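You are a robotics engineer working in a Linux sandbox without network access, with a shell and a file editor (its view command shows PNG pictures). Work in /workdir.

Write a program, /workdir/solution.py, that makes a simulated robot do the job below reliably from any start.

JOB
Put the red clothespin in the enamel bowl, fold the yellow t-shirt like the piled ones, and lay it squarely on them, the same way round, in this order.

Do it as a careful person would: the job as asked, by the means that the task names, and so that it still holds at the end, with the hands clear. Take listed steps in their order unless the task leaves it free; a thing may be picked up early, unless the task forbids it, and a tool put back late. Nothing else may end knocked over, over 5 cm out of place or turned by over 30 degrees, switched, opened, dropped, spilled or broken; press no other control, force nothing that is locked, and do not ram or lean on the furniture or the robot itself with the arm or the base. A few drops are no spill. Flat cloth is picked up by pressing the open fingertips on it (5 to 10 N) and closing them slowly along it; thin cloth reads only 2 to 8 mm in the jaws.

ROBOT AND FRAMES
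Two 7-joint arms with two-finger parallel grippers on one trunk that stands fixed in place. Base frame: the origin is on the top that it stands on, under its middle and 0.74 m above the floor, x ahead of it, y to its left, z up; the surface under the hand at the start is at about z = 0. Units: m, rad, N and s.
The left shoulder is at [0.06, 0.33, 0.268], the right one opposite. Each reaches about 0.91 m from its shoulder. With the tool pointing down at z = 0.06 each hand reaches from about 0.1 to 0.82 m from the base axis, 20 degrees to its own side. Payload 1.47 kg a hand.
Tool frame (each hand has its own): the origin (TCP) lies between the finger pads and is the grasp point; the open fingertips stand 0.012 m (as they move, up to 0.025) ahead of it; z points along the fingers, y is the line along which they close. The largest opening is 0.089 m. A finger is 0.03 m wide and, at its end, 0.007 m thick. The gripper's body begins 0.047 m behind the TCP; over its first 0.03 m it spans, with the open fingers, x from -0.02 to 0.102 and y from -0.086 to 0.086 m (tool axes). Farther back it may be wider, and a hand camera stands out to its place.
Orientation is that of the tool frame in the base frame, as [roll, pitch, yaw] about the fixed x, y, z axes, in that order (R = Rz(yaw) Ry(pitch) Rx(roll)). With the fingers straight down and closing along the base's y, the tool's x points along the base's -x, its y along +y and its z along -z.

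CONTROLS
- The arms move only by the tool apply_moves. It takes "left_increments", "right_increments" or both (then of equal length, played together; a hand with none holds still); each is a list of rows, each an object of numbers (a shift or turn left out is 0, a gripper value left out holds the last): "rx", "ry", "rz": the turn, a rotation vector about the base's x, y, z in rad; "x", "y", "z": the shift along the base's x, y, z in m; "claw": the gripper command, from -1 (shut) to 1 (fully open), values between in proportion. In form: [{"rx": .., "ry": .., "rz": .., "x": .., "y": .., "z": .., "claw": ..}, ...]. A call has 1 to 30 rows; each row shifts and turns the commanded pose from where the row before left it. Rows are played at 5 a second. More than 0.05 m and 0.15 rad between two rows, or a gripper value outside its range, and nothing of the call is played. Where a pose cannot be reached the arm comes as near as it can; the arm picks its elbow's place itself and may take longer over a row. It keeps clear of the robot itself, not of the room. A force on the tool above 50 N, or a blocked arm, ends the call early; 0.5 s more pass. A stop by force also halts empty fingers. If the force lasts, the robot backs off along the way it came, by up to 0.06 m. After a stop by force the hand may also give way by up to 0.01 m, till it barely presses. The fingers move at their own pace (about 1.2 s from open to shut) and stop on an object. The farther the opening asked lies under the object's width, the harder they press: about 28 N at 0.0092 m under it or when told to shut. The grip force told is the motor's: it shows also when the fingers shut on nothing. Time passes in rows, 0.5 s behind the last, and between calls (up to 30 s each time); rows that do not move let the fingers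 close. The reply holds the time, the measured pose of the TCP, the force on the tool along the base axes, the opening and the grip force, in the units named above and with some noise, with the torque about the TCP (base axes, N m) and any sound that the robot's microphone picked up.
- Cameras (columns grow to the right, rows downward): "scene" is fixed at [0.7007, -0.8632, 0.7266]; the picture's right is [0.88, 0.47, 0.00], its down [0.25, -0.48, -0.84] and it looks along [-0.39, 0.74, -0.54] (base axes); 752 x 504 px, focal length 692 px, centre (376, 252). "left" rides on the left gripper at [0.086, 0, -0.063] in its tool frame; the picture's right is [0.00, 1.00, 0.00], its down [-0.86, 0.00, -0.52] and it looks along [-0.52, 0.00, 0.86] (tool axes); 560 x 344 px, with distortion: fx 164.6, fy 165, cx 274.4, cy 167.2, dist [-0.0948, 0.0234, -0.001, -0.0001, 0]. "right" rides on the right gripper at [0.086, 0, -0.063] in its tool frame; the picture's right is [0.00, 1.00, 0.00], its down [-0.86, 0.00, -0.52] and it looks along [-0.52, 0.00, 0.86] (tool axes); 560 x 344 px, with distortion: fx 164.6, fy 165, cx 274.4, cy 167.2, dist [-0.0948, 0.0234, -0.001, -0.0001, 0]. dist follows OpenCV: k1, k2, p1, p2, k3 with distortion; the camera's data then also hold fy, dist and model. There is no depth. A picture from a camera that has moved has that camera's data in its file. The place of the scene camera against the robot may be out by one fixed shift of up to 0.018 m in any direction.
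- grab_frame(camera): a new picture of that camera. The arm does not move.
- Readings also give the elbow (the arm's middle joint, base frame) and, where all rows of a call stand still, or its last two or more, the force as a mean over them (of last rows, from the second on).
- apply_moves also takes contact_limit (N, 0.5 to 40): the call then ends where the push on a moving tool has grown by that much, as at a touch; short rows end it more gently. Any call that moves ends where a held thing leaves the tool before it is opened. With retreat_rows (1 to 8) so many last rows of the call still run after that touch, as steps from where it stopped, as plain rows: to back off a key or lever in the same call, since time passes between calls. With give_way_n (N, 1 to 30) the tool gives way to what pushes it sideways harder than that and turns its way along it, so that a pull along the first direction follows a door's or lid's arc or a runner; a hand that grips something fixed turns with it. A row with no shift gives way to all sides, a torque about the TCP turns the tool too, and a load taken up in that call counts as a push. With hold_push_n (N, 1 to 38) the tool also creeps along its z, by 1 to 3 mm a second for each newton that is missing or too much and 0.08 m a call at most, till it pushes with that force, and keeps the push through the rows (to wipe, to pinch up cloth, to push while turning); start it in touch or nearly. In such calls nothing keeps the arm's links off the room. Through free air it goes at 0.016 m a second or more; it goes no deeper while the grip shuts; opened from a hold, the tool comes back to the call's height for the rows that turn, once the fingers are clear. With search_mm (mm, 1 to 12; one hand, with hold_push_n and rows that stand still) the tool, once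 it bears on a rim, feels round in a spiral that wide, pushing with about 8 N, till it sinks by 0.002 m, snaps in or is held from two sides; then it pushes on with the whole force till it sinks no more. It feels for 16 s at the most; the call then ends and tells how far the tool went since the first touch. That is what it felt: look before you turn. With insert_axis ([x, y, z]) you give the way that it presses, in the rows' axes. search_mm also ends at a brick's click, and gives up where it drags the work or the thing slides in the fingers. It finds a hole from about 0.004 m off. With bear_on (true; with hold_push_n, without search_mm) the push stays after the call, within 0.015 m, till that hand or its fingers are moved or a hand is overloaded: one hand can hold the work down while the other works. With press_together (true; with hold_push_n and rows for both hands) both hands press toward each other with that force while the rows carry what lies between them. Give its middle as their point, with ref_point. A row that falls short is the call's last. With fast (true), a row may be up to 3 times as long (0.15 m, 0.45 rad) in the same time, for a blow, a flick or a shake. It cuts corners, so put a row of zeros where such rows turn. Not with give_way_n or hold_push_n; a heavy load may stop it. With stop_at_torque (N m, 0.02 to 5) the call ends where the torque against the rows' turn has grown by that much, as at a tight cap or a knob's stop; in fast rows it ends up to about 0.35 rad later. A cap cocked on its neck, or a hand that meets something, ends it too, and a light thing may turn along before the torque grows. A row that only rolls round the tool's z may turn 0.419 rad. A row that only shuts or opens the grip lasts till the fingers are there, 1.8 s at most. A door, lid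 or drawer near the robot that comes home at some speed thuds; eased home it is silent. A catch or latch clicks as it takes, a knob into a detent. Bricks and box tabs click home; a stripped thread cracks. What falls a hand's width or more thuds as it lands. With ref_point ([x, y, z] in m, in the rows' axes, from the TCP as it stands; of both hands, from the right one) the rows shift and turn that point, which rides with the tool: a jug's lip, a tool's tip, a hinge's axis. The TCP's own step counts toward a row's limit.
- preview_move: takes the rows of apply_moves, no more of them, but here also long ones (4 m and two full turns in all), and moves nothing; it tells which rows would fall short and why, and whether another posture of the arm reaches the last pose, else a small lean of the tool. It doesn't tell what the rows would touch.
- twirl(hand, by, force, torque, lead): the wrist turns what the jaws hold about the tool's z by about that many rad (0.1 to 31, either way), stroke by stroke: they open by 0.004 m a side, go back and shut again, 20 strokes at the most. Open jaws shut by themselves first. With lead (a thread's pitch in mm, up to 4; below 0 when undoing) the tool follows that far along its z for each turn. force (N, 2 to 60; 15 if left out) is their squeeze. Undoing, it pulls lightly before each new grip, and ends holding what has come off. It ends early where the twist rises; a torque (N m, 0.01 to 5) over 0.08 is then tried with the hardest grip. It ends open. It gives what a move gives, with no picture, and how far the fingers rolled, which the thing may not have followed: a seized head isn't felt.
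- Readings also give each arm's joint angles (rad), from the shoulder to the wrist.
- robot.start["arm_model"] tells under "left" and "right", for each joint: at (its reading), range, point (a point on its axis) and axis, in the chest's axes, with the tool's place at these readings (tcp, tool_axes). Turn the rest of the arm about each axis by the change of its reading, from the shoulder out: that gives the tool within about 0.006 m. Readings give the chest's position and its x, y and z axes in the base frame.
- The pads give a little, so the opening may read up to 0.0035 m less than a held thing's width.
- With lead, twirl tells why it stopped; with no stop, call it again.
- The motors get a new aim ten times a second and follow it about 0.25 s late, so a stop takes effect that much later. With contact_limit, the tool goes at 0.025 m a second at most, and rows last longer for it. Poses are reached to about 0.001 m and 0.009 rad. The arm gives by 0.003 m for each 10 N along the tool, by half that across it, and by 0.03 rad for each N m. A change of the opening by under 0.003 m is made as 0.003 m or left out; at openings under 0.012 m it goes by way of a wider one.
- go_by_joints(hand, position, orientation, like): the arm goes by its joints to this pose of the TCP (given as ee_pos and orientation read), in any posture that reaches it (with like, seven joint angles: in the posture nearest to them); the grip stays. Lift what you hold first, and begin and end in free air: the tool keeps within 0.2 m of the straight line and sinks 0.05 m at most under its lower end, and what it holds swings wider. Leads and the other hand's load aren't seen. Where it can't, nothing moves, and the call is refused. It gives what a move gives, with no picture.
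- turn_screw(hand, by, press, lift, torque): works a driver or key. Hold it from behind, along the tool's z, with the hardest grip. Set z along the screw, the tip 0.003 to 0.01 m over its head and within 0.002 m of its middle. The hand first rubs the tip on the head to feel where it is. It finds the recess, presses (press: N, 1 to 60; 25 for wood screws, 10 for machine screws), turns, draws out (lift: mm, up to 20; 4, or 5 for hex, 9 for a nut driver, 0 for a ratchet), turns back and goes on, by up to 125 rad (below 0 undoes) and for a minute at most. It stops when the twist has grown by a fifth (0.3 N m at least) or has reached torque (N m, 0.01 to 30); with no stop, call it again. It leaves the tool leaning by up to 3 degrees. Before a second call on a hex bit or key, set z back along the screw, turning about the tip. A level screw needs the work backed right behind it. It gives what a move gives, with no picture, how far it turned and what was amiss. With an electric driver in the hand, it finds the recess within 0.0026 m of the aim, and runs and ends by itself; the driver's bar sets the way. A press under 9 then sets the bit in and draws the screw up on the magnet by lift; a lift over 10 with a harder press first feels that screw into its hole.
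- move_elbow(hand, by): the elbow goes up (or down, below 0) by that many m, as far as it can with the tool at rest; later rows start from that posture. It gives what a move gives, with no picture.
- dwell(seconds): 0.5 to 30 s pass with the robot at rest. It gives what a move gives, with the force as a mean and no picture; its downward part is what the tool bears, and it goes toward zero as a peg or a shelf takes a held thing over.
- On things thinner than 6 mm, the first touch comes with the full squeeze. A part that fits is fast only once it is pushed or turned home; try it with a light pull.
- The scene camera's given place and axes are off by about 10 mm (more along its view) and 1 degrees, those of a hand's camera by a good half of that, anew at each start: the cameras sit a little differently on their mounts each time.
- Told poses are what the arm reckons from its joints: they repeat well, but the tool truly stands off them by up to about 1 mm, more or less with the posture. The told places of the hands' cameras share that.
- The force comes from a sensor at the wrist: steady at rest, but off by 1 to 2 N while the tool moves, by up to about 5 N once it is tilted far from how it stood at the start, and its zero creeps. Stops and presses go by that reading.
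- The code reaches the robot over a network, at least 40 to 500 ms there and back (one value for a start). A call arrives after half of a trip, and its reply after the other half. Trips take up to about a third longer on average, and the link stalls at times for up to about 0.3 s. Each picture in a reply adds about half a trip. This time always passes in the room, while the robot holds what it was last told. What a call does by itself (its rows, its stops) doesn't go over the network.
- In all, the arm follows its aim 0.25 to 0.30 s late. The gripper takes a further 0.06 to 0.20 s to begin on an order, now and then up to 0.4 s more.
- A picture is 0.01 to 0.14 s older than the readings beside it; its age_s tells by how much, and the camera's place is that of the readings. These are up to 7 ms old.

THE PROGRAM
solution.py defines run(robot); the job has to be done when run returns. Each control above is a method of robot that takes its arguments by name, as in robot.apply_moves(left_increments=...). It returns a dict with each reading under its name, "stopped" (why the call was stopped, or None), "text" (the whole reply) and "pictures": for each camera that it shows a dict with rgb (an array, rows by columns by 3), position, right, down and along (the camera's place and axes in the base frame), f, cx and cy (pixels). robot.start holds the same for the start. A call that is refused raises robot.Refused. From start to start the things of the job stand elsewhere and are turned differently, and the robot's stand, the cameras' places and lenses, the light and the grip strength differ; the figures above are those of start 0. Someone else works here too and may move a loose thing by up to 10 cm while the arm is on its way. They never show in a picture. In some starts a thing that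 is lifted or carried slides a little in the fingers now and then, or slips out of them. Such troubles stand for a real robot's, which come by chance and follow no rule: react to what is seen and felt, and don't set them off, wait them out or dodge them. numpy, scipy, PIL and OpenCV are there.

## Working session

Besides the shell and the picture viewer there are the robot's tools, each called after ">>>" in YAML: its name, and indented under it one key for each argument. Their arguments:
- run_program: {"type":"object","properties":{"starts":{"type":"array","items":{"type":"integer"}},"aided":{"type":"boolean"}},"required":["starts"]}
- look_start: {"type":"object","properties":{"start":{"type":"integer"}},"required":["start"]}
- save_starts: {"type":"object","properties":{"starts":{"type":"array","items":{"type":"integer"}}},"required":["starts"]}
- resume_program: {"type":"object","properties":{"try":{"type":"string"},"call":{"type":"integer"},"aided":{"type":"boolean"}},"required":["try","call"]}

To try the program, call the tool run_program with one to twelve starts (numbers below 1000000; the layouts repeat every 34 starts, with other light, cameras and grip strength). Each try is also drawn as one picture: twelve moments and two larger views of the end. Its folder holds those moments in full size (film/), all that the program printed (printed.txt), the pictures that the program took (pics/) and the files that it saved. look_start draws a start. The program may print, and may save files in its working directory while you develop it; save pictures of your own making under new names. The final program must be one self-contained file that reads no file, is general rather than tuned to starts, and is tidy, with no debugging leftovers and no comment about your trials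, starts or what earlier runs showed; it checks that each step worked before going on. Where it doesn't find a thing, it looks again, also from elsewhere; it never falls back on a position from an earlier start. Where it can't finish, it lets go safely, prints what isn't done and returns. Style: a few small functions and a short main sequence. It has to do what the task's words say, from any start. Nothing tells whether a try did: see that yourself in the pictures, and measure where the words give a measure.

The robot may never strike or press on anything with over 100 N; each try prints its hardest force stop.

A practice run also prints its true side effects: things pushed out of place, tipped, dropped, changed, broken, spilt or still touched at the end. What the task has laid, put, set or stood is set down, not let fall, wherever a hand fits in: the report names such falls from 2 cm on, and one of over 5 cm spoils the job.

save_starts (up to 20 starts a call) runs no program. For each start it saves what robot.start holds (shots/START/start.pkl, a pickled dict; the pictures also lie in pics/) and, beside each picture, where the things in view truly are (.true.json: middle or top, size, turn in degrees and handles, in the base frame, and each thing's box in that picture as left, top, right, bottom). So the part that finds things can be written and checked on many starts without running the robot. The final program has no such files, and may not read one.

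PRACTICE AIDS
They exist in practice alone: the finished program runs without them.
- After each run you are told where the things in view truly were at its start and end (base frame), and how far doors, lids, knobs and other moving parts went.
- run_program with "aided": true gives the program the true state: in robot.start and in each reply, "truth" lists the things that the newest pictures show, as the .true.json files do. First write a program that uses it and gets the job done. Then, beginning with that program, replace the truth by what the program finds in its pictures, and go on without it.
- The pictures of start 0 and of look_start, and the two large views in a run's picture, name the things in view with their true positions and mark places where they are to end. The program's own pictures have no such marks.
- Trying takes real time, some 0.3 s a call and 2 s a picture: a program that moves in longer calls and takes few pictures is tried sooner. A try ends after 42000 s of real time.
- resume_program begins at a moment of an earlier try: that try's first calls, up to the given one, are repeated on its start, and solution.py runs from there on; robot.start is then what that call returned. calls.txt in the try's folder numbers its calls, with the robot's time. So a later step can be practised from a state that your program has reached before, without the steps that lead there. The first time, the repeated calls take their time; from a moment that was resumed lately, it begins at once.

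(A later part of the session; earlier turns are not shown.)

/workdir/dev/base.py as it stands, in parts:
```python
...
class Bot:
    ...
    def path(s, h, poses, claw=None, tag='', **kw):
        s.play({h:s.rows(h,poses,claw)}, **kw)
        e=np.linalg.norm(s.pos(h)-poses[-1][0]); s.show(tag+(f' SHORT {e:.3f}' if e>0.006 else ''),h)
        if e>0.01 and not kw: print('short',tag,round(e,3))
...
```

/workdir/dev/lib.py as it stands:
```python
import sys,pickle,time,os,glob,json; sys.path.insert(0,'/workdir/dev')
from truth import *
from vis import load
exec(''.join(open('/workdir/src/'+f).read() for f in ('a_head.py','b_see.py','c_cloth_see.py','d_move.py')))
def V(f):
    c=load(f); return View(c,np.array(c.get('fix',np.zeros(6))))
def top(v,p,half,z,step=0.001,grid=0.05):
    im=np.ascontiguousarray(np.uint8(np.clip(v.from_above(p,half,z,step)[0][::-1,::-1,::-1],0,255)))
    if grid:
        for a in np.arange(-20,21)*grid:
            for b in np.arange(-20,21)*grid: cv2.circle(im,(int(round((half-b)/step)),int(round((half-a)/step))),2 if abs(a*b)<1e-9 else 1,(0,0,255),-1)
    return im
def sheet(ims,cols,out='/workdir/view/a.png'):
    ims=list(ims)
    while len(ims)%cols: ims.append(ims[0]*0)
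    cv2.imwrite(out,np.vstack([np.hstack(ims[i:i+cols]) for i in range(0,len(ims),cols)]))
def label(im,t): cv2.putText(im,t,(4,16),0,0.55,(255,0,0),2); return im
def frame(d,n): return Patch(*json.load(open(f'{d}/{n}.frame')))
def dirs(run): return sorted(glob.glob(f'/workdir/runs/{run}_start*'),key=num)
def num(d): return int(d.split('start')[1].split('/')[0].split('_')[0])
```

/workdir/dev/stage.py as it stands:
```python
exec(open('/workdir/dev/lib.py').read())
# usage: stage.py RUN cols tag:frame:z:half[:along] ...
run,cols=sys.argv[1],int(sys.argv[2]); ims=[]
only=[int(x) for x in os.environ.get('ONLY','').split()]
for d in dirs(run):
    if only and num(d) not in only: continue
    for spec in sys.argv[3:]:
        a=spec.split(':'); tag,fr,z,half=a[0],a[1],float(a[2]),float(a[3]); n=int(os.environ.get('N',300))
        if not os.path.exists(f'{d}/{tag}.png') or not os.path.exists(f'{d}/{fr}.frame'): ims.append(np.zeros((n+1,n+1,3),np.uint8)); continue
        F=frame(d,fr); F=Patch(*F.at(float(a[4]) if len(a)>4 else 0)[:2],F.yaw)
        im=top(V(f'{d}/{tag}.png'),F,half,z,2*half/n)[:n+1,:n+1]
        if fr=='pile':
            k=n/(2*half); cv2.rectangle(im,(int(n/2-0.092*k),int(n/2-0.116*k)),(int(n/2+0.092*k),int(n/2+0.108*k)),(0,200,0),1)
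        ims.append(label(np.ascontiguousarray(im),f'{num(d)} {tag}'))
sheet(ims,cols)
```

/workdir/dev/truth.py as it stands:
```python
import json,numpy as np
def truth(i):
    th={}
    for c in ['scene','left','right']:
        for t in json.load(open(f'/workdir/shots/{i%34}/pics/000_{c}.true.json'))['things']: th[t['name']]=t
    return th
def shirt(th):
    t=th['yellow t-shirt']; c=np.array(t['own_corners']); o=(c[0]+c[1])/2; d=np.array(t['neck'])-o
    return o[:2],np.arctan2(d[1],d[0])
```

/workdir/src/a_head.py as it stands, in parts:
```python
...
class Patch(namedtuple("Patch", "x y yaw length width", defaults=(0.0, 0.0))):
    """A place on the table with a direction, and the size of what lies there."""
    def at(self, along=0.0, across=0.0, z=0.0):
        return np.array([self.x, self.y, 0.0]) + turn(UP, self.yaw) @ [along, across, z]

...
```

>>> run_program:
  starts: [3,5,6,8,10,17,25,32,0,12,15,26]
  aided: true

```text
start 3: the program ran to its end; ended at 166 s after 87 calls; force stops 0; side effects: none; picture: runs/016_start3/film.png
truly, at the start (base frame, m): red clothespin middle [0.13, 0.105, 0.008], turned 12.0 degrees; enamel bowl middle [0.416, 0.168, 0.025], turned 100.0 degrees; yellow t-shirt middle [0.419, -0.236, 0.002], its own corners (two of the hem, then the upper outer ends) [[0.181, -0.394, 0.002], [0.194, -0.061, 0.002], [0.543, 0.011, 0.003], [0.524, -0.493, 0.003]], the middle of its top edge [0.622, -0.244, 0.002], 100% lying open; blue clothespin middle [0.404, 0.166, 0.012], turned 108.0 degrees; green clothespin middle [0.427, 0.17, 0.012], turned -84.0 degrees
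truly, at the end (base frame, m): red clothespin middle [0.411, 0.163, 0.028], turned 9.0 degrees; enamel bowl middle [0.416, 0.168, 0.025], turned 100.0 degrees; yellow t-shirt middle [0.245, -0.653, 0.055], its own corners (two of the hem, then the upper outer ends) [[0.295, -0.564, 0.052], [0.307, -0.66, 0.048], [0.282, -0.657, 0.056], [0.294, -0.668, 0.055]], the middle of its top edge [0.36, -0.606, 0.042], 29% lying open; folded green t-shirt middle [0.262, -0.653, 0.01], turned -66.0 degrees; wicker hamper middle [0.633, -0.75, 0.06], turned -90.0 degrees
end 10 -2 208 183 176 0 | smooth 6 -1 215 184 176 -1 | spread 8 -2 217 187 178 -3 | 4063

start 5: the program ran to its end; ended at 152 s after 79 calls; force stops 0; side effects: none; picture: runs/016_start5/film.png
truly, at the start (base frame, m): red clothespin middle [0.309, 0.223, 0.008], turned -106.0 degrees; enamel bowl middle [0.451, 0.196, 0.025], turned 34.0 degrees; yellow t-shirt middle [0.387, -0.156, 0.002], its own corners (two of the hem, then the upper outer ends) [[0.15, -0.315, 0.002], [0.161, 0.018, 0.002], [0.51, 0.092, 0.003], [0.494, -0.412, 0.003]], the middle of its top edge [0.59, -0.163, 0.002], 100% lying open; blue clothespin middle [0.444, 0.206, 0.012], turned 42.0 degrees; green clothespin middle [0.457, 0.186, 0.012], turned -150.0 degrees
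truly, at the end (base frame, m): red clothespin middle [0.447, 0.193, 0.028], turned -61.0 degrees; enamel bowl middle [0.451, 0.196, 0.025], turned 34.0 degrees; yellow t-shirt middle [0.342, -0.635, 0.055], its own corners (two of the hem, then the upper outer ends) [[0.385, -0.558, 0.052], [0.42, -0.66, 0.05], [0.378, -0.636, 0.053], [0.38, -0.647, 0.047]], the middle of its top edge [0.457, -0.591, 0.043], 29% lying open; folded green t-shirt middle [0.367, -0.631, 0.01], turned -75.0 degrees; wicker hamper middle [0.633, -0.7, 0.06], turned -90.0 degrees
end 8 0 212 189 177 4 | smooth 2 0 217 188 173 5 | spread 3 1 220 190 178 7 | 3997

start 6: the program ran to its end; ended at 167 s after 85 calls; force stops 0; side effects: none; picture: runs/016_start6/film.png
truly, at the start (base frame, m): red clothespin middle [0.049, 0.111, 0.008], turned -111.0 degrees; enamel bowl middle [0.425, 0.279, 0.025], turned 1.0 degrees; yellow t-shirt middle [0.361, -0.081, 0.002], its own corners (two of the hem, then the upper outer ends) [[0.125, -0.241, 0.002], [0.135, 0.092, 0.002], [0.483, 0.168, 0.003], [0.468, -0.337, 0.003]], the middle of its top edge [0.564, -0.087, 0.002], 100% lying open; blue clothespin middle [0.424, 0.291, 0.012], turned 9.0 degrees; green clothespin middle [0.425, 0.267, 0.012], turned 177.0 degrees
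truly, at the end (base frame, m): red clothespin middle [0.426, 0.271, 0.028], turned 86.0 degrees; enamel bowl middle [0.425, 0.279, 0.025], turned 1.0 degrees; yellow t-shirt middle [0.196, -0.561, 0.058], its own corners (two of the hem, then the upper outer ends) [[0.245, -0.47, 0.048], [0.2, -0.583, 0.051], [0.232, -0.558, 0.051], [0.211, -0.585, 0.046]], the middle of its top edge [0.317, -0.5, 0.045], 27% lying open; folded blue t-shirt middle [0.242, -0.55, 0.031], turned -67.0 degrees; folded green t-shirt middle [0.255, -0.553, 0.01], turned -69.0 degrees; wicker hamper middle [0.583, -0.6, 0.06], turned -90.0 degrees
end -14 8 230 175 149 6 | smooth -20 10 228 175 151 5 | spread -20 13 228 179 157 5 | 4179

start 8: the program ran to its end; ended at 165 s after 87 calls; force stops 0; side effects: none; picture: runs/016_start8/film.png
truly, at the start (base frame, m): red clothespin middle [0.298, 0.06, 0.008], turned 136.0 degrees; enamel bowl middle [0.366, 0.363, 0.025], turned 109.0 degrees; yellow t-shirt middle [0.413, -0.206, 0.002], its own corners (two of the hem, then the upper outer ends) [[0.193, -0.387, 0.002], [0.171, -0.055, 0.002], [0.51, 0.054, 0.003], [0.545, -0.45, 0.003]], the middle of its top edge [0.615, -0.192, 0.002], 100% lying open; blue clothespin middle [0.355, 0.359, 0.012], turned 117.0 degrees; green clothespin middle [0.378, 0.367, 0.012], turned -75.0 degrees
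truly, at the end (base frame, m): red clothespin middle [0.367, 0.361, 0.028], turned -158.0 degrees; enamel bowl middle [0.366, 0.363, 0.025], turned 109.0 degrees; yellow t-shirt middle [0.283, -0.63, 0.055], its own corners (two of the hem, then the upper outer ends) [[0.319, -0.544, 0.061], [0.38, -0.647, 0.048], [0.316, -0.643, 0.052], [0.324, -0.644, 0.046]], the middle of its top edge [0.391, -0.574, 0.052], 29% lying open; folded blue t-shirt middle [0.292, -0.624, 0.031], turned -62.0 degrees; folded green t-shirt middle [0.305, -0.63, 0.01], turned -65.0 degrees; wicker hamper middle [0.633, -0.7, 0.06], turned -90.0 degrees
end 23 -2 190 180 164 -2 | smooth 5 -2 215 183 164 0 | spread 5 0 217 186 174 1 | 3930

start 10: the program ran to its end; ended at 183 s after 85 calls; force stops 0; side effects: none; picture: runs/016_start10/film.png
truly, at the start (base frame, m): red clothespin middle [0.145, 0.207, 0.008], turned -177.0 degrees; enamel bowl middle [0.5, 0.143, 0.025], turned -88.0 degrees; yellow t-shirt middle [0.431, -0.179, 0.002], its own corners (two of the hem, then the upper outer ends) [[0.162, -0.274, 0.002], [0.255, 0.045, 0.002], [0.611, 0.032, 0.003], [0.471, -0.453, 0.003]], the middle of its top edge [0.626, -0.235, 0.002], 100% lying open; green clothespin middle [0.488, 0.142, 0.012], turned 88.0 degrees; blue clothespin middle [0.512, 0.143, 0.012], turned -80.0 degrees
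truly, at the end (base frame, m): red clothespin middle [0.498, 0.142, 0.028], turned 180.0 degrees; enamel bowl middle [0.5, 0.143, 0.025], turned -88.0 degrees; yellow t-shirt middle [0.32, -0.639, 0.054], its own corners (two of the hem, then the upper outer ends) [[0.437, -0.615, 0.05], [0.375, -0.72, 0.049], [0.347, -0.653, 0.052], [0.336, -0.681, 0.048]], the middle of its top edge [0.428, -0.691, 0.043], 29% lying open; folded blue t-shirt middle [0.329, -0.64, 0.031], turned -117.0 degrees; folded green t-shirt middle [0.333, -0.647, 0.01], turned -119.0 degrees; wicker hamper middle [0.633, -0.7, 0.06], turned -90.0 degrees
end 11 -5 206 185 182 0 | smooth 6 -4 213 186 180 2 | spread 7 -3 215 186 184 0 | 4051

start 17: the program ran to its end; ended at 169 s after 87 calls; force stops 0; side effects: none; picture: runs/016_start17/film.png
truly, at the start (base frame, m): red clothespin middle [0.326, 0.204, 0.008], turned 105.0 degrees; enamel bowl middle [0.465, 0.169, 0.025], turned -129.0 degrees; yellow t-shirt middle [0.397, -0.205, 0.002], its own corners (two of the hem, then the upper outer ends) [[0.161, -0.365, 0.002], [0.171, -0.032, 0.002], [0.519, 0.044, 0.003], [0.504, -0.461, 0.003]], the middle of its top edge [0.6, -0.211, 0.002], 100% lying open; green clothespin middle [0.455, 0.177, 0.012], turned 47.0 degrees; blue clothespin middle [0.474, 0.161, 0.012], turned -121.0 degrees
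truly, at the end (base frame, m): red clothespin middle [0.47, 0.171, 0.028], turned 136.0 degrees; enamel bowl middle [0.465, 0.169, 0.025], turned -129.0 degrees; yellow t-shirt middle [0.237, -0.549, 0.055], its own corners (two of the hem, then the upper outer ends) [[0.303, -0.46, 0.055], [0.261, -0.565, 0.052], [0.282, -0.551, 0.056], [0.279, -0.568, 0.056]], the middle of its top edge [0.34, -0.527, 0.053], 29% lying open; folded blue t-shirt middle [0.253, -0.546, 0.031], turned -82.0 degrees; folded green t-shirt middle [0.266, -0.548, 0.01], turned -85.0 degrees; wicker hamper middle [0.633, -0.7, 0.06], turned -90.0 degrees
end 12 -1 200 189 154 2 | smooth 0 0 213 188 162 0 | spread 1 2 216 188 166 2 | 4017

start 25: the program ran to its end; ended at 158 s after 88 calls; force stops 0; side effects: none; picture: runs/016_start25/film.png
truly, at the start (base frame, m): red clothespin middle [0.307, -0.06, 0.008], turned 7.0 degrees; enamel bowl middle [0.504, 0.168, 0.025], turned 28.0 degrees; yellow t-shirt middle [0.429, -0.305, 0.002], its own corners (two of the hem, then the upper outer ends) [[0.185, -0.452, 0.002], [0.212, -0.12, 0.002], [0.564, -0.062, 0.003], [0.523, -0.565, 0.003]], the middle of its top edge [0.631, -0.321, 0.002], 100% lying open; green clothespin middle [0.509, 0.157, 0.012], turned -156.0 degrees; blue clothespin middle [0.498, 0.178, 0.012], turned 36.0 degrees
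truly, at the end (base frame, m): red clothespin middle [0.505, 0.164, 0.028], turned 90.0 degrees; enamel bowl middle [0.504, 0.168, 0.025], turned 28.0 degrees; yellow t-shirt middle [0.31, -0.673, 0.054], its own corners (two of the hem, then the upper outer ends) [[0.409, -0.656, 0.05], [0.368, -0.757, 0.051], [0.343, -0.688, 0.052], [0.329, -0.711, 0.047]], the middle of its top edge [0.421, -0.72, 0.043], 29% lying open; folded blue t-shirt middle [0.316, -0.675, 0.031], turned -110.0 degrees; folded green t-shirt middle [0.322, -0.683, 0.01], turned -112.0 degrees; wicker hamper middle [0.633, -0.8, 0.06], turned -90.0 degrees
end 13 0 206 188 178 0 | smooth 8 0 213 188 180 0 | spread 9 -1 215 190 184 0 | 3750

start 32: the program ran to its end; ended at 151 s after 84 calls; force stops 0; side effects: none; picture: runs/016_start32/film.png
truly, at the start (base frame, m): red clothespin middle [0.277, 0.337, 0.008], turned -8.0 degrees; enamel bowl middle [0.474, 0.224, 0.025], turned -128.0 degrees; yellow t-shirt middle [0.418, -0.17, 0.002], its own corners (two of the hem, then the upper outer ends) [[0.189, -0.34, 0.002], [0.184, -0.007, 0.002], [0.529, 0.084, 0.003], [0.537, -0.42, 0.003]], the middle of its top edge [0.621, -0.167, 0.002], 100% lying open; green clothespin middle [0.465, 0.231, 0.012], turned 48.0 degrees; blue clothespin middle [0.484, 0.217, 0.012], turned -120.0 degrees
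truly, at the end (base frame, m): red clothespin middle [0.475, 0.232, 0.028], turned -40.0 degrees; enamel bowl middle [0.474, 0.224, 0.025], turned -128.0 degrees; yellow t-shirt middle [0.333, -0.613, 0.056], its own corners (two of the hem, then the upper outer ends) [[0.383, -0.524, 0.051], [0.373, -0.662, 0.053], [0.372, -0.616, 0.054], [0.376, -0.635, 0.05]], the middle of its top edge [0.447, -0.573, 0.052], 28% lying open; folded blue t-shirt middle [0.346, -0.608, 0.031], turned -65.0 degrees; folded green t-shirt middle [0.359, -0.612, 0.01], turned -67.0 degrees; wicker hamper middle [0.633, -0.65, 0.06], turned -90.0 degrees
end 22 -5 188 195 146 -4 | smooth 4 -3 214 193 145 -4 | spread 5 -2 216 193 150 -2 | 3867

start 0: the program ran to its end; ended at 147 s after 83 calls; force stops 0; side effects: none; picture: runs/016_start0/film.png
truly, at the start (base frame, m): red clothespin middle [0.172, 0.15, 0.008], turned -156.0 degrees; enamel bowl middle [0.337, 0.245, 0.025], turned -138.0 degrees; yellow t-shirt middle [0.467, -0.192, 0.002], its own corners (two of the hem, then the upper outer ends) [[0.426, -0.475, 0.002], [0.186, -0.243, 0.002], [0.365, 0.066, 0.003], [0.728, -0.285, 0.003]], the middle of its top edge [0.608, -0.046, 0.002], 100% lying open; blue clothespin middle [0.345, 0.236, 0.012], turned -130.0 degrees; green clothespin middle [0.329, 0.253, 0.012], turned 38.0 degrees
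truly, at the end (base frame, m): red clothespin middle [0.334, 0.243, 0.028], turned -52.0 degrees; enamel bowl middle [0.337, 0.245, 0.025], turned -138.0 degrees; yellow t-shirt middle [0.768, -0.478, 0.056], its own corners (two of the hem, then the upper outer ends) [[0.757, -0.389, 0.058], [0.822, -0.424, 0.05], [0.791, -0.452, 0.061], [0.81, -0.461, 0.059]], the middle of its top edge [0.814, -0.367, 0.049], 27% lying open; folded green t-shirt middle [0.779, -0.462, 0.01], turned -31.0 degrees; wicker hamper middle [1.013, -0.33, 0.06], turned -45.0 degrees; green clothespin middle [0.329, 0.253, 0.012], turned 38.0 degrees; blue clothespin middle [0.345, 0.236, 0.012], turned -130.0 degrees
end 21 -1 204 176 160 4 | smooth 9 0 212 177 151 5 | spread 9 1 214 181 171 6 | 3794

start 12: the program ran to its end; ended at 147 s after 79 calls; force stops 0; side effects: none; picture: runs/016_start12/film.png
truly, at the start (base frame, m): red clothespin middle [0.215, 0.127, 0.008], turned 52.0 degrees; enamel bowl middle [0.172, -0.045, 0.025], turned 68.0 degrees; yellow t-shirt middle [0.51, -0.163, 0.002], its own corners (two of the hem, then the upper outer ends) [[0.465, -0.445, 0.002], [0.229, -0.211, 0.002], [0.411, 0.096, 0.003], [0.77, -0.259, 0.003]], the middle of its top edge [0.653, -0.019, 0.002], 100% lying open; green clothespin middle [0.184, -0.05, 0.012], turned -116.0 degrees; blue clothespin middle [0.161, -0.041, 0.012], turned 76.0 degrees
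truly, at the end (base frame, m): red clothespin middle [0.172, -0.047, 0.028], turned 156.0 degrees; enamel bowl middle [0.172, -0.045, 0.025], turned 68.0 degrees; yellow t-shirt middle [0.747, -0.486, 0.056], its own corners (two of the hem, then the upper outer ends) [[0.743, -0.369, 0.053], [0.809, -0.431, 0.052], [0.773, -0.471, 0.054], [0.787, -0.465, 0.055]], the middle of its top edge [0.805, -0.385, 0.033], 27% lying open; folded blue t-shirt middle [0.749, -0.492, 0.031], turned -29.0 degrees; folded green t-shirt middle [0.758, -0.482, 0.01], turned -31.0 degrees; wicker hamper middle [1.013, -0.33, 0.06], turned -45.0 degrees
end 24 2 196 175 166 0 | smooth 17 1 207 178 164 -2 | spread 17 4 206 179 164 0 | 3771

start 15: the program ran to its end; ended at 172 s after 81 calls; force stops 0; side effects: none; picture: runs/016_start15/film.png
truly, at the start (base frame, m): red clothespin middle [0.197, 0.077, 0.008], turned -71.0 degrees; enamel bowl middle [0.322, 0.204, 0.025], turned -117.0 degrees; yellow t-shirt middle [0.484, -0.153, 0.002], its own corners (two of the hem, then the upper outer ends) [[0.438, -0.434, 0.002], [0.202, -0.199, 0.002], [0.387, 0.107, 0.003], [0.743, -0.25, 0.003]], the middle of its top edge [0.627, -0.009, 0.002], 100% lying open; blue clothespin middle [0.333, 0.199, 0.012], turned -109.0 degrees; green clothespin middle [0.312, 0.21, 0.012], turned 59.0 degrees
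truly, at the end (base frame, m): red clothespin middle [0.324, 0.21, 0.028], turned -33.0 degrees; enamel bowl middle [0.322, 0.204, 0.025], turned -117.0 degrees; yellow t-shirt middle [0.706, -0.487, 0.055], its own corners (two of the hem, then the upper outer ends) [[0.788, -0.381, 0.054], [0.751, -0.487, 0.05], [0.739, -0.505, 0.055], [0.747, -0.513, 0.051]], the middle of its top edge [0.817, -0.45, 0.056], 27% lying open; folded blue t-shirt middle [0.719, -0.487, 0.031], turned -74.0 degrees; folded green t-shirt middle [0.726, -0.49, 0.01], turned -76.0 degrees; wicker hamper middle [1.013, -0.33, 0.06], turned -45.0 degrees; green clothespin middle [0.312, 0.21, 0.012], turned 59.0 degrees; blue clothespin middle [0.333, 0.199, 0.012], turned -109.0 degrees
end 19 2 203 181 160 3 | smooth 2 1 208 181 154 0 | spread 4 6 210 184 163 5 | 4196

start 26: the program ran to its end; ended at 160 s after 85 calls; force stops 0; side effects: none; picture: runs/016_start26/film.png
truly, at the start (base frame, m): red clothespin middle [0.114, 0.176, 0.008], turned -40.0 degrees; enamel bowl middle [0.315, 0.201, 0.025], turned -157.0 degrees; yellow t-shirt middle [0.419, -0.187, 0.002], its own corners (two of the hem, then the upper outer ends) [[0.443, -0.471, 0.002], [0.157, -0.3, 0.002], [0.261, 0.041, 0.003], [0.694, -0.218, 0.003]], the middle of its top edge [0.523, -0.013, 0.002], 100% lying open; blue clothespin middle [0.32, 0.189, 0.012], turned -149.0 degrees; green clothespin middle [0.31, 0.212, 0.012], turned 19.0 degrees
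truly, at the end (base frame, m): red clothespin middle [0.321, 0.203, 0.028], turned 106.0 degrees; enamel bowl middle [0.315, 0.201, 0.025], turned -157.0 degrees; yellow t-shirt middle [0.716, -0.542, 0.054], its own corners (two of the hem, then the upper outer ends) [[0.78, -0.458, 0.052], [0.796, -0.557, 0.048], [0.738, -0.571, 0.054], [0.714, -0.514, 0.05]], the middle of its top edge [0.845, -0.559, 0.045], 30% lying open; folded blue t-shirt middle [0.72, -0.533, 0.031], turned -72.0 degrees; folded green t-shirt middle [0.728, -0.535, 0.01], turned -74.0 degrees; wicker hamper middle [1.013, -0.33, 0.06], turned -45.0 degrees; green clothespin middle [0.31, 0.212, 0.012], turned 19.0 degrees; blue clothespin middle [0.32, 0.189, 0.012], turned -149.0 degrees
end 18 -4 201 193 159 -11 | smooth 7 0 214 196 165 -9 | spread 7 -1 214 201 178 -11 | 4045
```

```bash
cd /workdir; N=240 python3 dev/stage.py 016 8 pack:strip2:0.012:0.16:0.33 end:pile:0.054:0.16 smooth:pile:0.054:0.16 spread:pile:0.054:0.16
```

```text
(no output)
```

View /workdir/view/a.png

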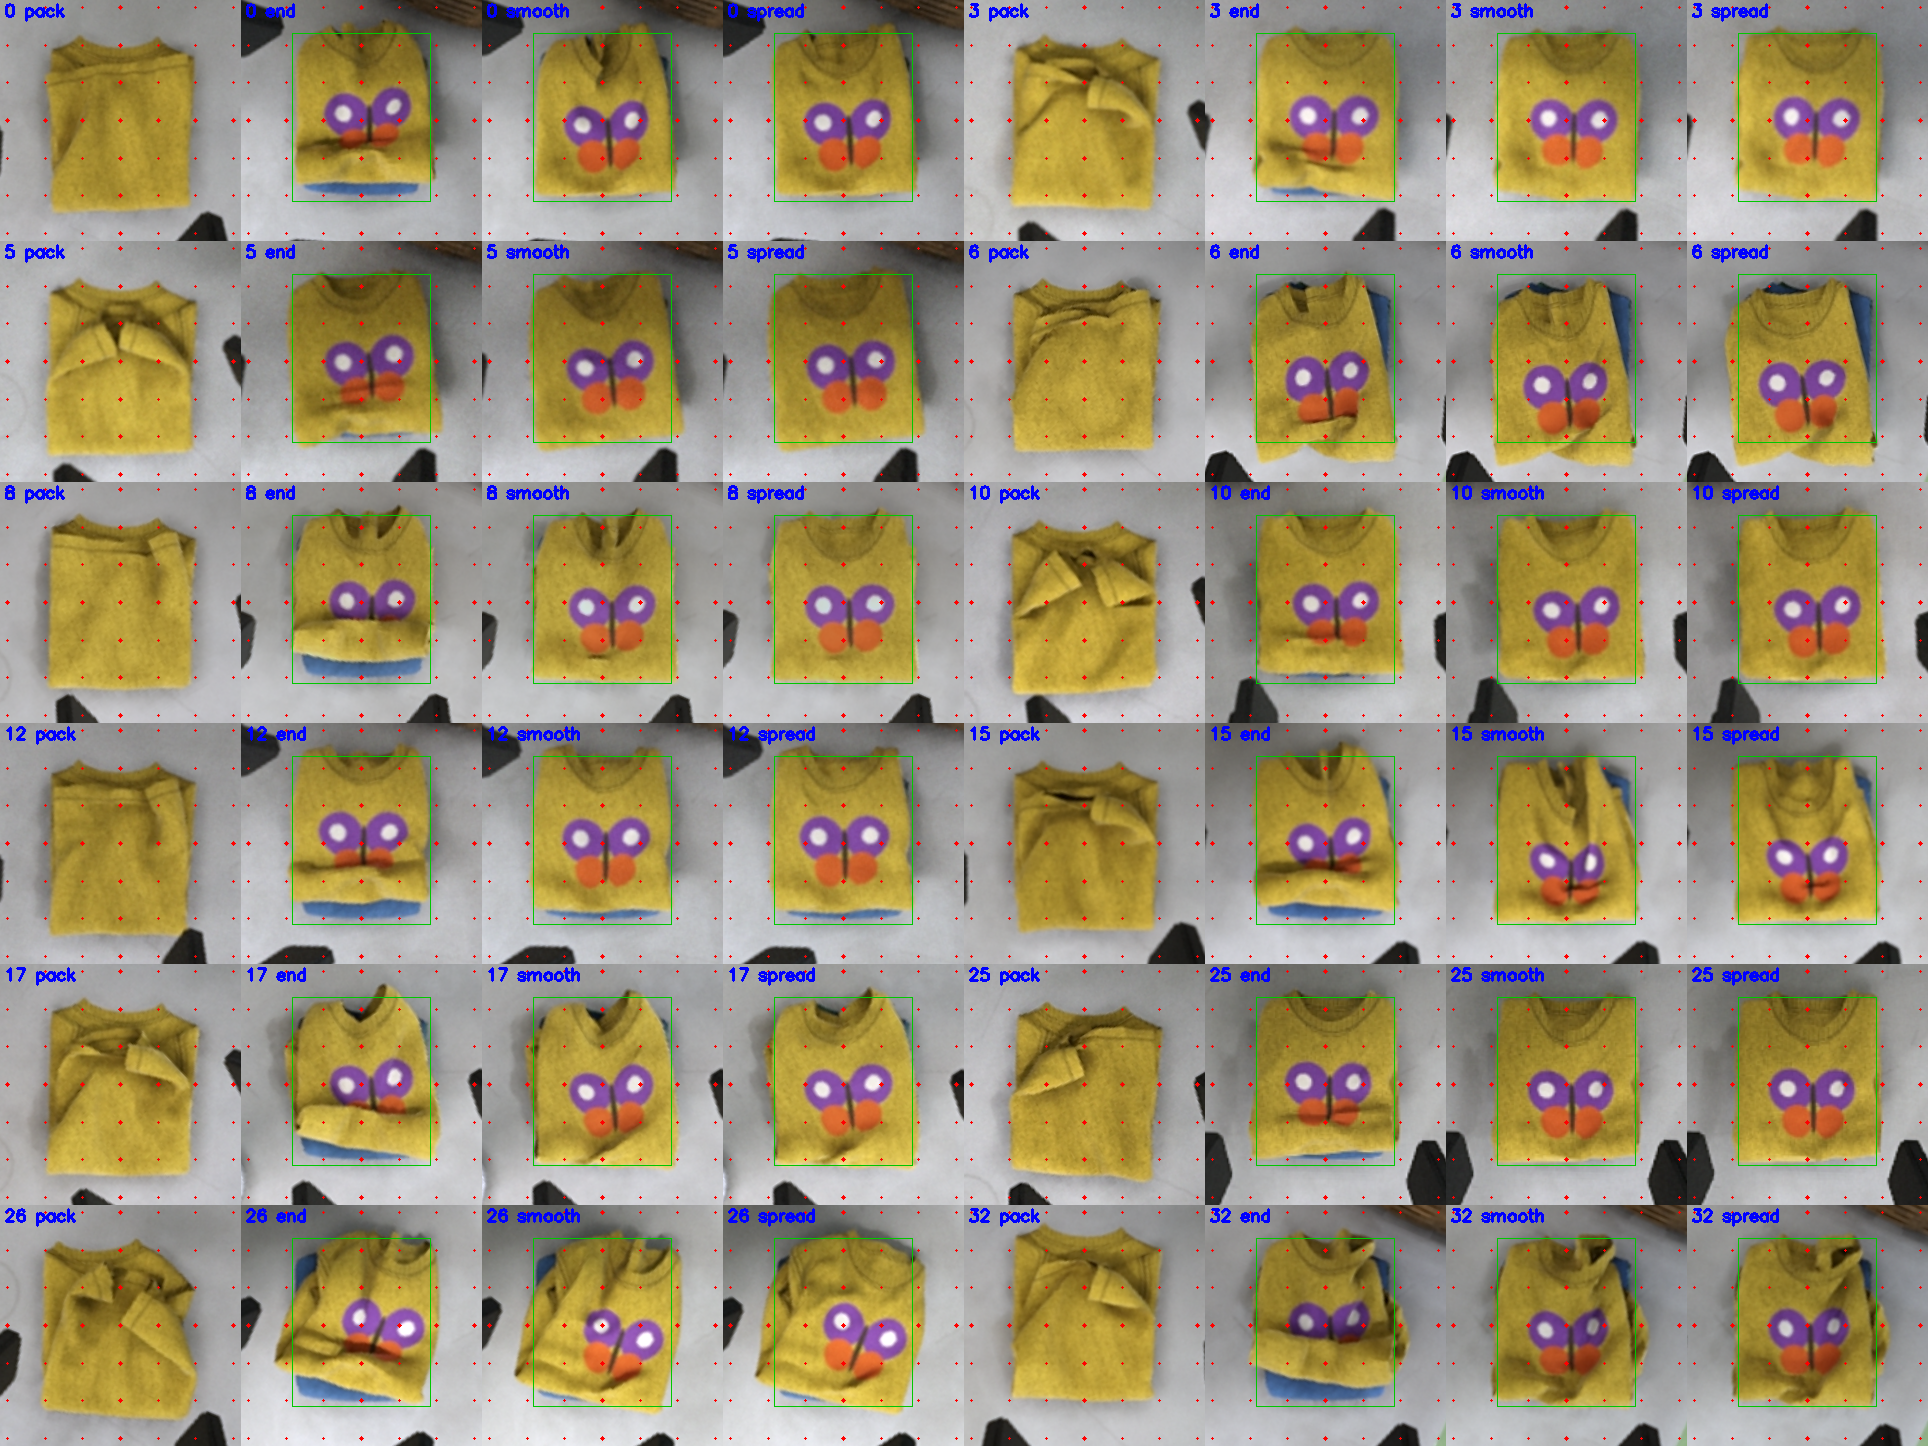

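```bash
cd /workdir
python3 - <<'E'
exec(open('/workdir/dev/lib.py').read())
ims=[]
for d in dirs('016'):
    t='slid' if os.path.exists(d+'/slid.png') else 'strip'
    F=frame(d,'strip2'); a=top(V(f'{d}/{t}.png'),Patch(*F.at(0.225)[:2],F.yaw),0.25,0.005,0.5/440,0)[:440,110:330]
    b=cv2.resize(cv2.imread(d+'/hend.png')[0:300,100:460],(264,220))
    c=top(V(f'{d}/pack.png'),Patch(*F.at(0.33)[:2],F.yaw),0.15,0.012,0.3/264,0)[22:242,:264]
    ims.append(label(np.ascontiguousarray(np.hstack([a,np.vstack([b,c])])),f'{num(d)} {t}'))
sheet(ims,4)
E
sed -n '/smooth tilt/,$p' runs/016_start15/log.txt | cut -c1-170 | sed -n 1,6p; for k in 0 3 5 6 8 10 12 15 17 25 26 32; do echo $k $(grep "hold_push_n': 7" runs/016_start$k/log.txt | sed 's/.*gap=\([0-9.]*\).*/\1/'); done
```

```text
smooth tilt 0.0
[142.7 3621] R fly tip=[ 0.714 -0.488  0.139] z=[-0.1  -0.05 -0.99] f=[-0.1, -0.1, -0.3] gap=0.0888 g=0.0 q=[-0.2  1.  -0.   0.8 -0.   1.5  1.1] 
[145.4 3717] R play 4 {} tip=[ 0.715 -0.489  0.058] z=[-0.14 -0.04 -0.99] f=[0.2, 0.4, 0.5] gap=0.0167 g=0.3 q=[-0.2  1.1 -0.   0.8 -0.   1.4  1.1] 
[152.3 4003] R play 30 {'hold_push_n': 6} tip=[ 0.678 -0.499  0.037] z=[-0.14 -0.04 -0.99] f=[1.9, 0.7, 3.1] gap=0.0899 g=0.1 q=[-0.2  0.9 -0.   1.2 -0.   1.2  1.1] 
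[153.9 4048] R play 3 {} tip=[ 0.677 -0.5    0.116] z=[-0.14 -0.05 -0.99] f=[-0.1, -0.1, -0.4] gap=0.0888 g=0.0 q=[-0.2  0.8 -0.1  1.1 -0.   1.4  1.1] 
[156.4 4058] R fly tip=[ 0.687 -0.481  0.236] z=[ 0.5  -0.12 -0.85] f=[0.0, -0.2, -0.3] gap=0.0888 g=0.0 q=[-0.3  0.2  0.   1.9 -0.   0.5  0. ] 
0 0.0036 0.0029 0.004 0.014
3 0.006 0.0028 0.004 0.014
5 0.0032 0.0044 0.0044 0.0313
6 0.0031 0.0027 0.0048 0.0116
8 0.0033 0.0033 0.0045 0.0111
10 0.0031 0.0027 0.0047 0.0113
12 0.0032 0.0029 0.0049 0.0212
15 0.0032 0.0027 0.0049 0.0108
17 0.0031 0.0031 0.0039 0.0109
25 0.0033 0.0029 0.0053 0.0108
26 0.0036 0.0022 0.005 0.0104
32 0.0031 0.0028 0.0036 0.0101
```

View /workdir/view/a.png

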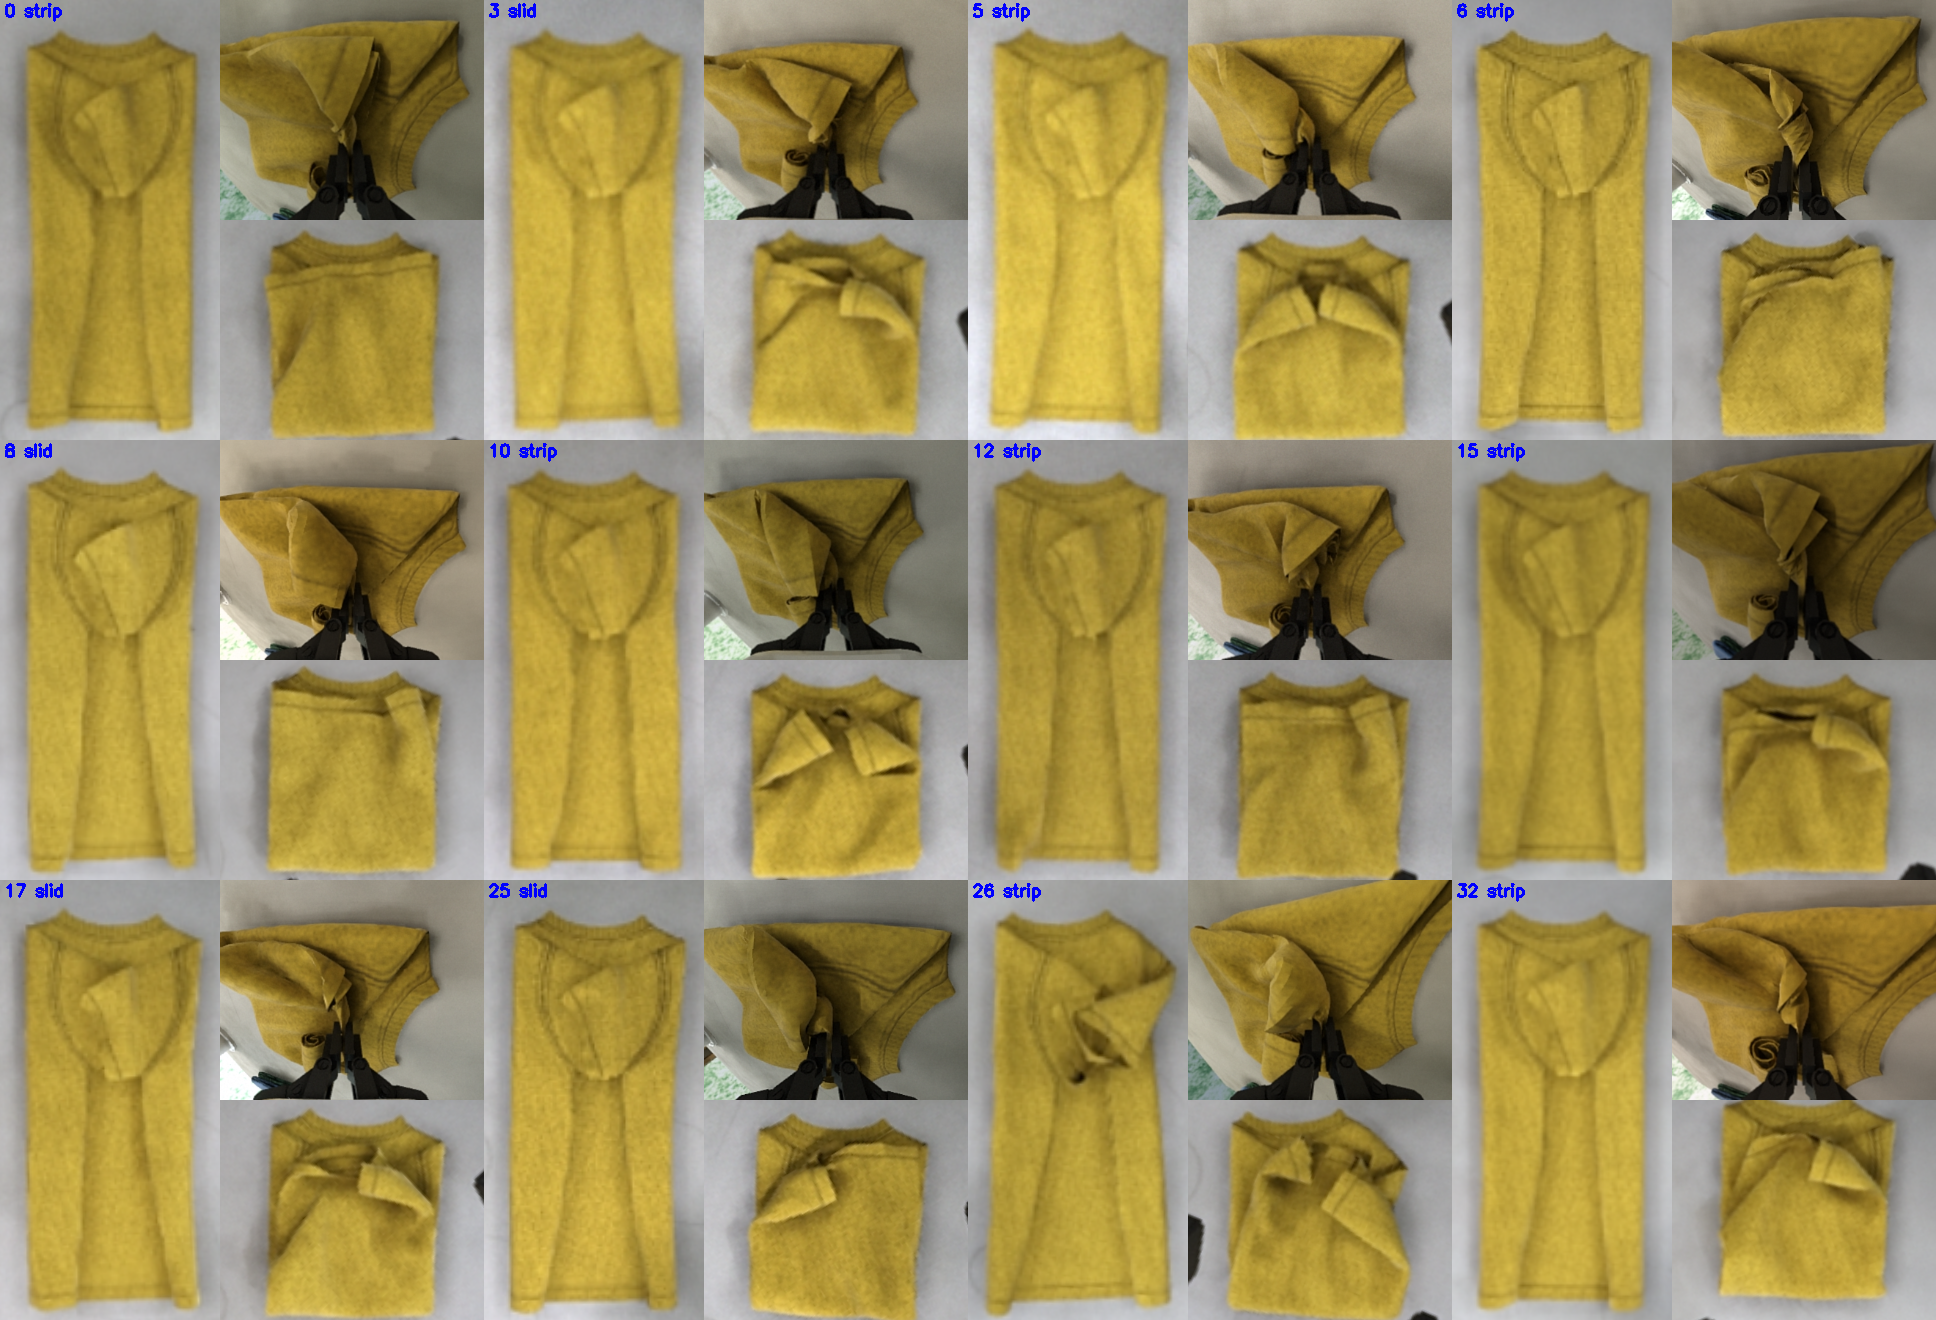

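```bash
cd /workdir; for k in 0 3 5 6 8 10 12 15 17 25 26 32; do echo $k $(sed -n '/smooth tilt/,$p' runs/016_start$k/log.txt | sed -n '1p;3,4p' | sed 's/.*tip=\[[^]]* \([0-9.]*\) *\] z=\(\[[^]]*\]\) f=\(\[[^]]*\]\) gap=\([0-9.]*\).*/\1 \3 \4/'); done; sed -n '/^pile/,/pic strip/p' runs/016_start26/log.txt | cut -c1-170; for r in 012 013 014 015; do for d in runs/${r}_start*; do echo -n "${d#*start}:$(grep "hold_push_n': 7" $d/log.txt | head -2 | sed 's/.*gap=0.00\([0-9.]*\).*/\1/' | tr '\n' ',') "; done; echo; done; sed -n '/pic pack/,/pic end/p' runs/016_start5/log.txt | cut -c1-170
```

```text
0 smooth tilt 0.1 0.059 [-0.4, 0.0, 1.3] 0.0173 0.045 [0.4, 1.5, 4.3] 0.0896
3 smooth tilt -0.0 0.058 [0.1, -0.1, 1.4] 0.0168 0.045 [0.5, 1.4, 5.5] 0.0892
5 smooth tilt 0.0 0.058 [0.7, 0.7, 0.0] 0.016 0.044 [1.5, 2.4, 5.0] 0.0896
6 smooth tilt -0.0 0.058 [0.0, 0.3, 0.5] 0.0167 0.039 [1.5, 1.6, 4.7] 0.0898
8 smooth tilt -0.0 0.058 [-0.1, 0.0, 0.8] 0.0168 0.046 [0.9, 0.8, 2.4] 0.0888
10 smooth tilt 0.0 0.058 [0.3, 0.3, 0.9] 0.0168 0.045 [1.2, 0.1, 4.6] 0.0893
12 smooth tilt 0.04 0.059 [0.5, 0.3, 0.8] 0.0168 0.045 [0.8, 1.6, 5.1] 0.0896
15 smooth tilt 0.0 0.058 [0.2, 0.4, 0.5] 0.0167 0.037 [1.9, 0.7, 3.1] 0.0899
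17 smooth tilt -0.0 0.059 [0.3, 0.1, 0.7] 0.0172 0.043 [2.2, 2.8, 7.2] 0.0892
25 smooth tilt 0.0 0.058 [0.2, 0.2, 0.5] 0.0172 0.044 [1.9, 0.3, 5.0] 0.0891
26 smooth tilt 0.06 0.059 [0.7, 0.2, 0.7] 0.0166 0.041 [2.2, 1.0, 5.1] 0.0896
32 smooth tilt 0.0 0.058 [0.5, 0.0, 1.1] 0.0168 0.046 [1.2, 1.0, 4.8] 0.0888
pile P(0.720 -0.541 0.244 0.209 0.176)
[48.9 208] R fly tip=[ 0.287 -0.002  0.122] z=[ 0. -0. -1.] f=[-0.1, 0.0, -0.2] gap=0.0889 g=0.0 q=[ 1.  -0.1 -0.   2.4 -0.   0.8  0.1] 
[50.4 228] R play 4 {} tip=[ 0.29  -0.003  0.004] z=[-0.  0. -1.] f=[0.0, -0.3, 0.3] gap=0.0299 g=0.0 q=[ 1.   0.2 -0.   2.5  0.   0.5  0. ] 
[58.0 683] R play 6 {'hold_push_n': 7} tip=[ 0.291 -0.001  0.002] z=[-0.  0. -1.] f=[0.0, -2.2, 8.5] gap=0.0036 g=6.0 q=[ 1.   0.2 -0.   2.5  0.   0.5  0. ] 
[60.8 812] R play 10 {} tip=[ 0.473 -0.126  0.015] z=[-0.6  0.4 -0.7] f=[0.5, 0.2, -0.2] gap=0.0032 g=5.6 q=[ 0.3  0.7 -0.1  1.7  0.6  1.4 -1.1] 
[62.6 861] R play 6 {} tip=[ 0.497 -0.142  0.122] z=[-0.6  0.4 -0.7] f=[0.4, -0.1, -0.3] gap=0.0302 g=0.0 q=[ 0.3  0.6 -0.2  1.5  0.6  1.7 -1. ] 
[64.3 867] R fly tip=[ 0.63  -0.263  0.123] z=[-0. -0. -1.] f=[-0.2, 0.0, 0.0] gap=0.0302 g=0.0 q=[ 0.1  0.4  0.   1.7 -0.   1.  -0.8] 
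[65.8 886] R play 4 {} tip=[ 0.63  -0.264  0.003] z=[-0.  0. -1.] f=[0.0, -0.2, 0.5] gap=0.0302 g=0.1 q=[ 0.1  0.6  0.   1.8 -0.   0.7 -0.8] 
[73.5 1245] R play 6 {'hold_push_n': 7} tip=[ 0.632 -0.263  0.002] z=[ 0.  0. -1.] f=[-1.7, 0.1, 7.0] gap=0.0022 g=4.2 q=[ 0.1  0.6  0.   1.8 -0.   0.7 -0.8] 
[76.3 1341] R play 10 {} tip=[ 0.462 -0.118  0.013] z=[ 0.54 -0.47 -0.69] f=[0.4, -1.4, 0.8] gap=0.0011 g=2.9 q=[ 1.   0.4 -0.1  2.3 -1.1  0.8  0.9] 
[78.2 1392] R play 6 {} tip=[ 0.44  -0.099  0.122] z=[ 0.54 -0.47 -0.7 ] f=[-0.3, -0.1, 0.0] gap=0.0299 g=0.0 q=[ 1.   0.1 -0.1  2.3 -1.   1.1  0.6] 
[81.0 1399] R fly tip=[ 0.406 -0.203  0.26 ] z=[ 0.31  0.41 -0.86] f=[0.0, -0.4, -0.1] gap=0.0299 g=0.1 q=[ 0.2 -0.7 -0.   2.7  0.5  0.9 -1. ] 
[82.9 1405] R play 1 {} tip=[ 0.405 -0.203  0.26 ] z=[ 0.31  0.41 -0.86] f=[-0.1, -0.4, -0.2] gap=0.0889 g=0.1 q=[ 0.2 -0.7 -0.   2.7  0.5  0.9 -1. ] 
pic strip right
0:36,32, 1:31,29, 13:32,28, 14:32,21, 18:32,29, 19:33,29, 2:31,29, 22:45,2, 24:31,27, 31:36,23, 7:28,32, 9:4,29, 
0:36,4, 1:31,29, 13:32,28, 14:32,28, 18:32,29, 19:33,29, 2:31,31, 22:32,2, 24:31,2, 31:32,29, 7:32,36, 9:33,29, 
0:36,36, 11:32,2, 15:32,27, 16:32,32, 2:31,29, 20:27,32, 21:32,32, 22:32,27, 24:31,31, 26:4,36, 29:32,32, 4:31,29, 
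0:32,32, 10:31,27, 12:32,23, 15:32,27, 17:31,31, 23:32,32, 25:33,29, 3:28,32, 32:48,28, 5:32,32, 6:31,31, 8:33,21, 
pic pack right
pack P(0.482 -0.160 -0.001 0.217 0.190)
[96.1 1735] R fly tip=[ 0.397 -0.159  0.131] z=[ 0.1 -0.  -1. ] f=[0.3, 0.4, -0.3] gap=0.0887 g=0.1 q=[ 0.5 -0.3  0.   2.6 -0.1  0.8 -1. ] 
[97.5 1750] R play 4 {} tip=[ 0.408 -0.16   0.011] z=[ 0.09  0.   -1.  ] f=[0.2, 0.4, -0.4] gap=0.0848 g=0.2 q=[ 0.4  0.1  0.   2.6 -0.1  0.4 -1. ] 
[100.0 1872] R play 9 {'hold_push_n': 7} tip=[ 0.455 -0.158  0.007] z=[ 0.09  0.   -1.  ] f=[0.3, 0.3, 8.7] gap=0.0313 g=3.7 q=[ 0.4  0.2  0.   2.5 -0.1  0.4 -1.1] 
[102.2 2050] R play 8 {} tip=[ 0.547 -0.162  0.295] z=[-0.   -0.01 -1.  ] f=[-0.1, 0.2, -1.5] gap=0.0121 g=24.0 q=[ 0.3  0.1  0.   1.6 -0.   1.4 -1.2] 
[108.0 2631] R play 26 {} tip=[ 0.493 -0.585  0.244] z=[ 0.  0. -1.] f=[0.3, 0.2, -1.1] gap=0.01 g=19.6 q=[-0.2  0.1 -0.4  1.8  0.   1.2  0.7] 
pic hang right
[113.2 3066] R play 22 {} tip=[ 0.329 -0.638  0.068] z=[ 0.19  0.06 -0.98] f=[1.0, 0.5, 0.0] gap=0.01 g=19.5 q=[-0.4 -0.  -0.6  2.5  0.3  0.6  0.1] 
pic laid right
[114.2 3162] R play 1 {} tip=[ 0.33  -0.639  0.062] z=[ 0.1   0.02 -1.  ] f=[0.9, 1.6, 3.2] gap=0.01 g=19.6 q=[-0.3  0.  -0.6  2.5  0.2  0.6  0.2] 
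[118.4 3339] R play 18 {} tip=[ 0.219 -0.673  0.158] z=[ 0.05  0.02 -1.  ] f=[0.4, 0.1, -0.8] gap=0.0299 g=0.0 q=[-0.5 -0.3 -0.7  2.4 -0.2  1.   0.3] 
[120.9 3348] R fly tip=[ 0.321 -0.627  0.236] z=[ 0.51 -0.09 -0.86] f=[0.3, 0.0, -0.2] gap=0.0299 g=0.0 q=[-1.  -0.6 -0.   2.6  0.6  0.8 -1.2] 
[122.7 3355] R play 1 {} tip=[ 0.321 -0.627  0.236] z=[ 0.51 -0.08 -0.86] f=[0.4, 0.4, -0.3] gap=0.0887 g=0.1 q=[-1.  -0.6 -0.   2.6  0.6  0.8 -1.2] 
pic end right
```

```bash
cd /workdir; python3 - <<'E'
exec(open('/workdir/dev/lib.py').read())
ims=[]
for r in ('012','013','014','015'):
  for d in dirs(r):
    if not os.path.exists(d+'/strip.frame'): continue
    F=frame(d,'strip'); a=top(V(f'{d}/strip.png'),Patch(*F.at(0.225)[:2],F.yaw),0.25,0.005,0.5/240,0)[:240,60:180]
    ims.append(label(np.ascontiguousarray(a),f'{r[1:]} {num(d)}'))
sheet(ims,16)
E
```

```text
(no output)
```

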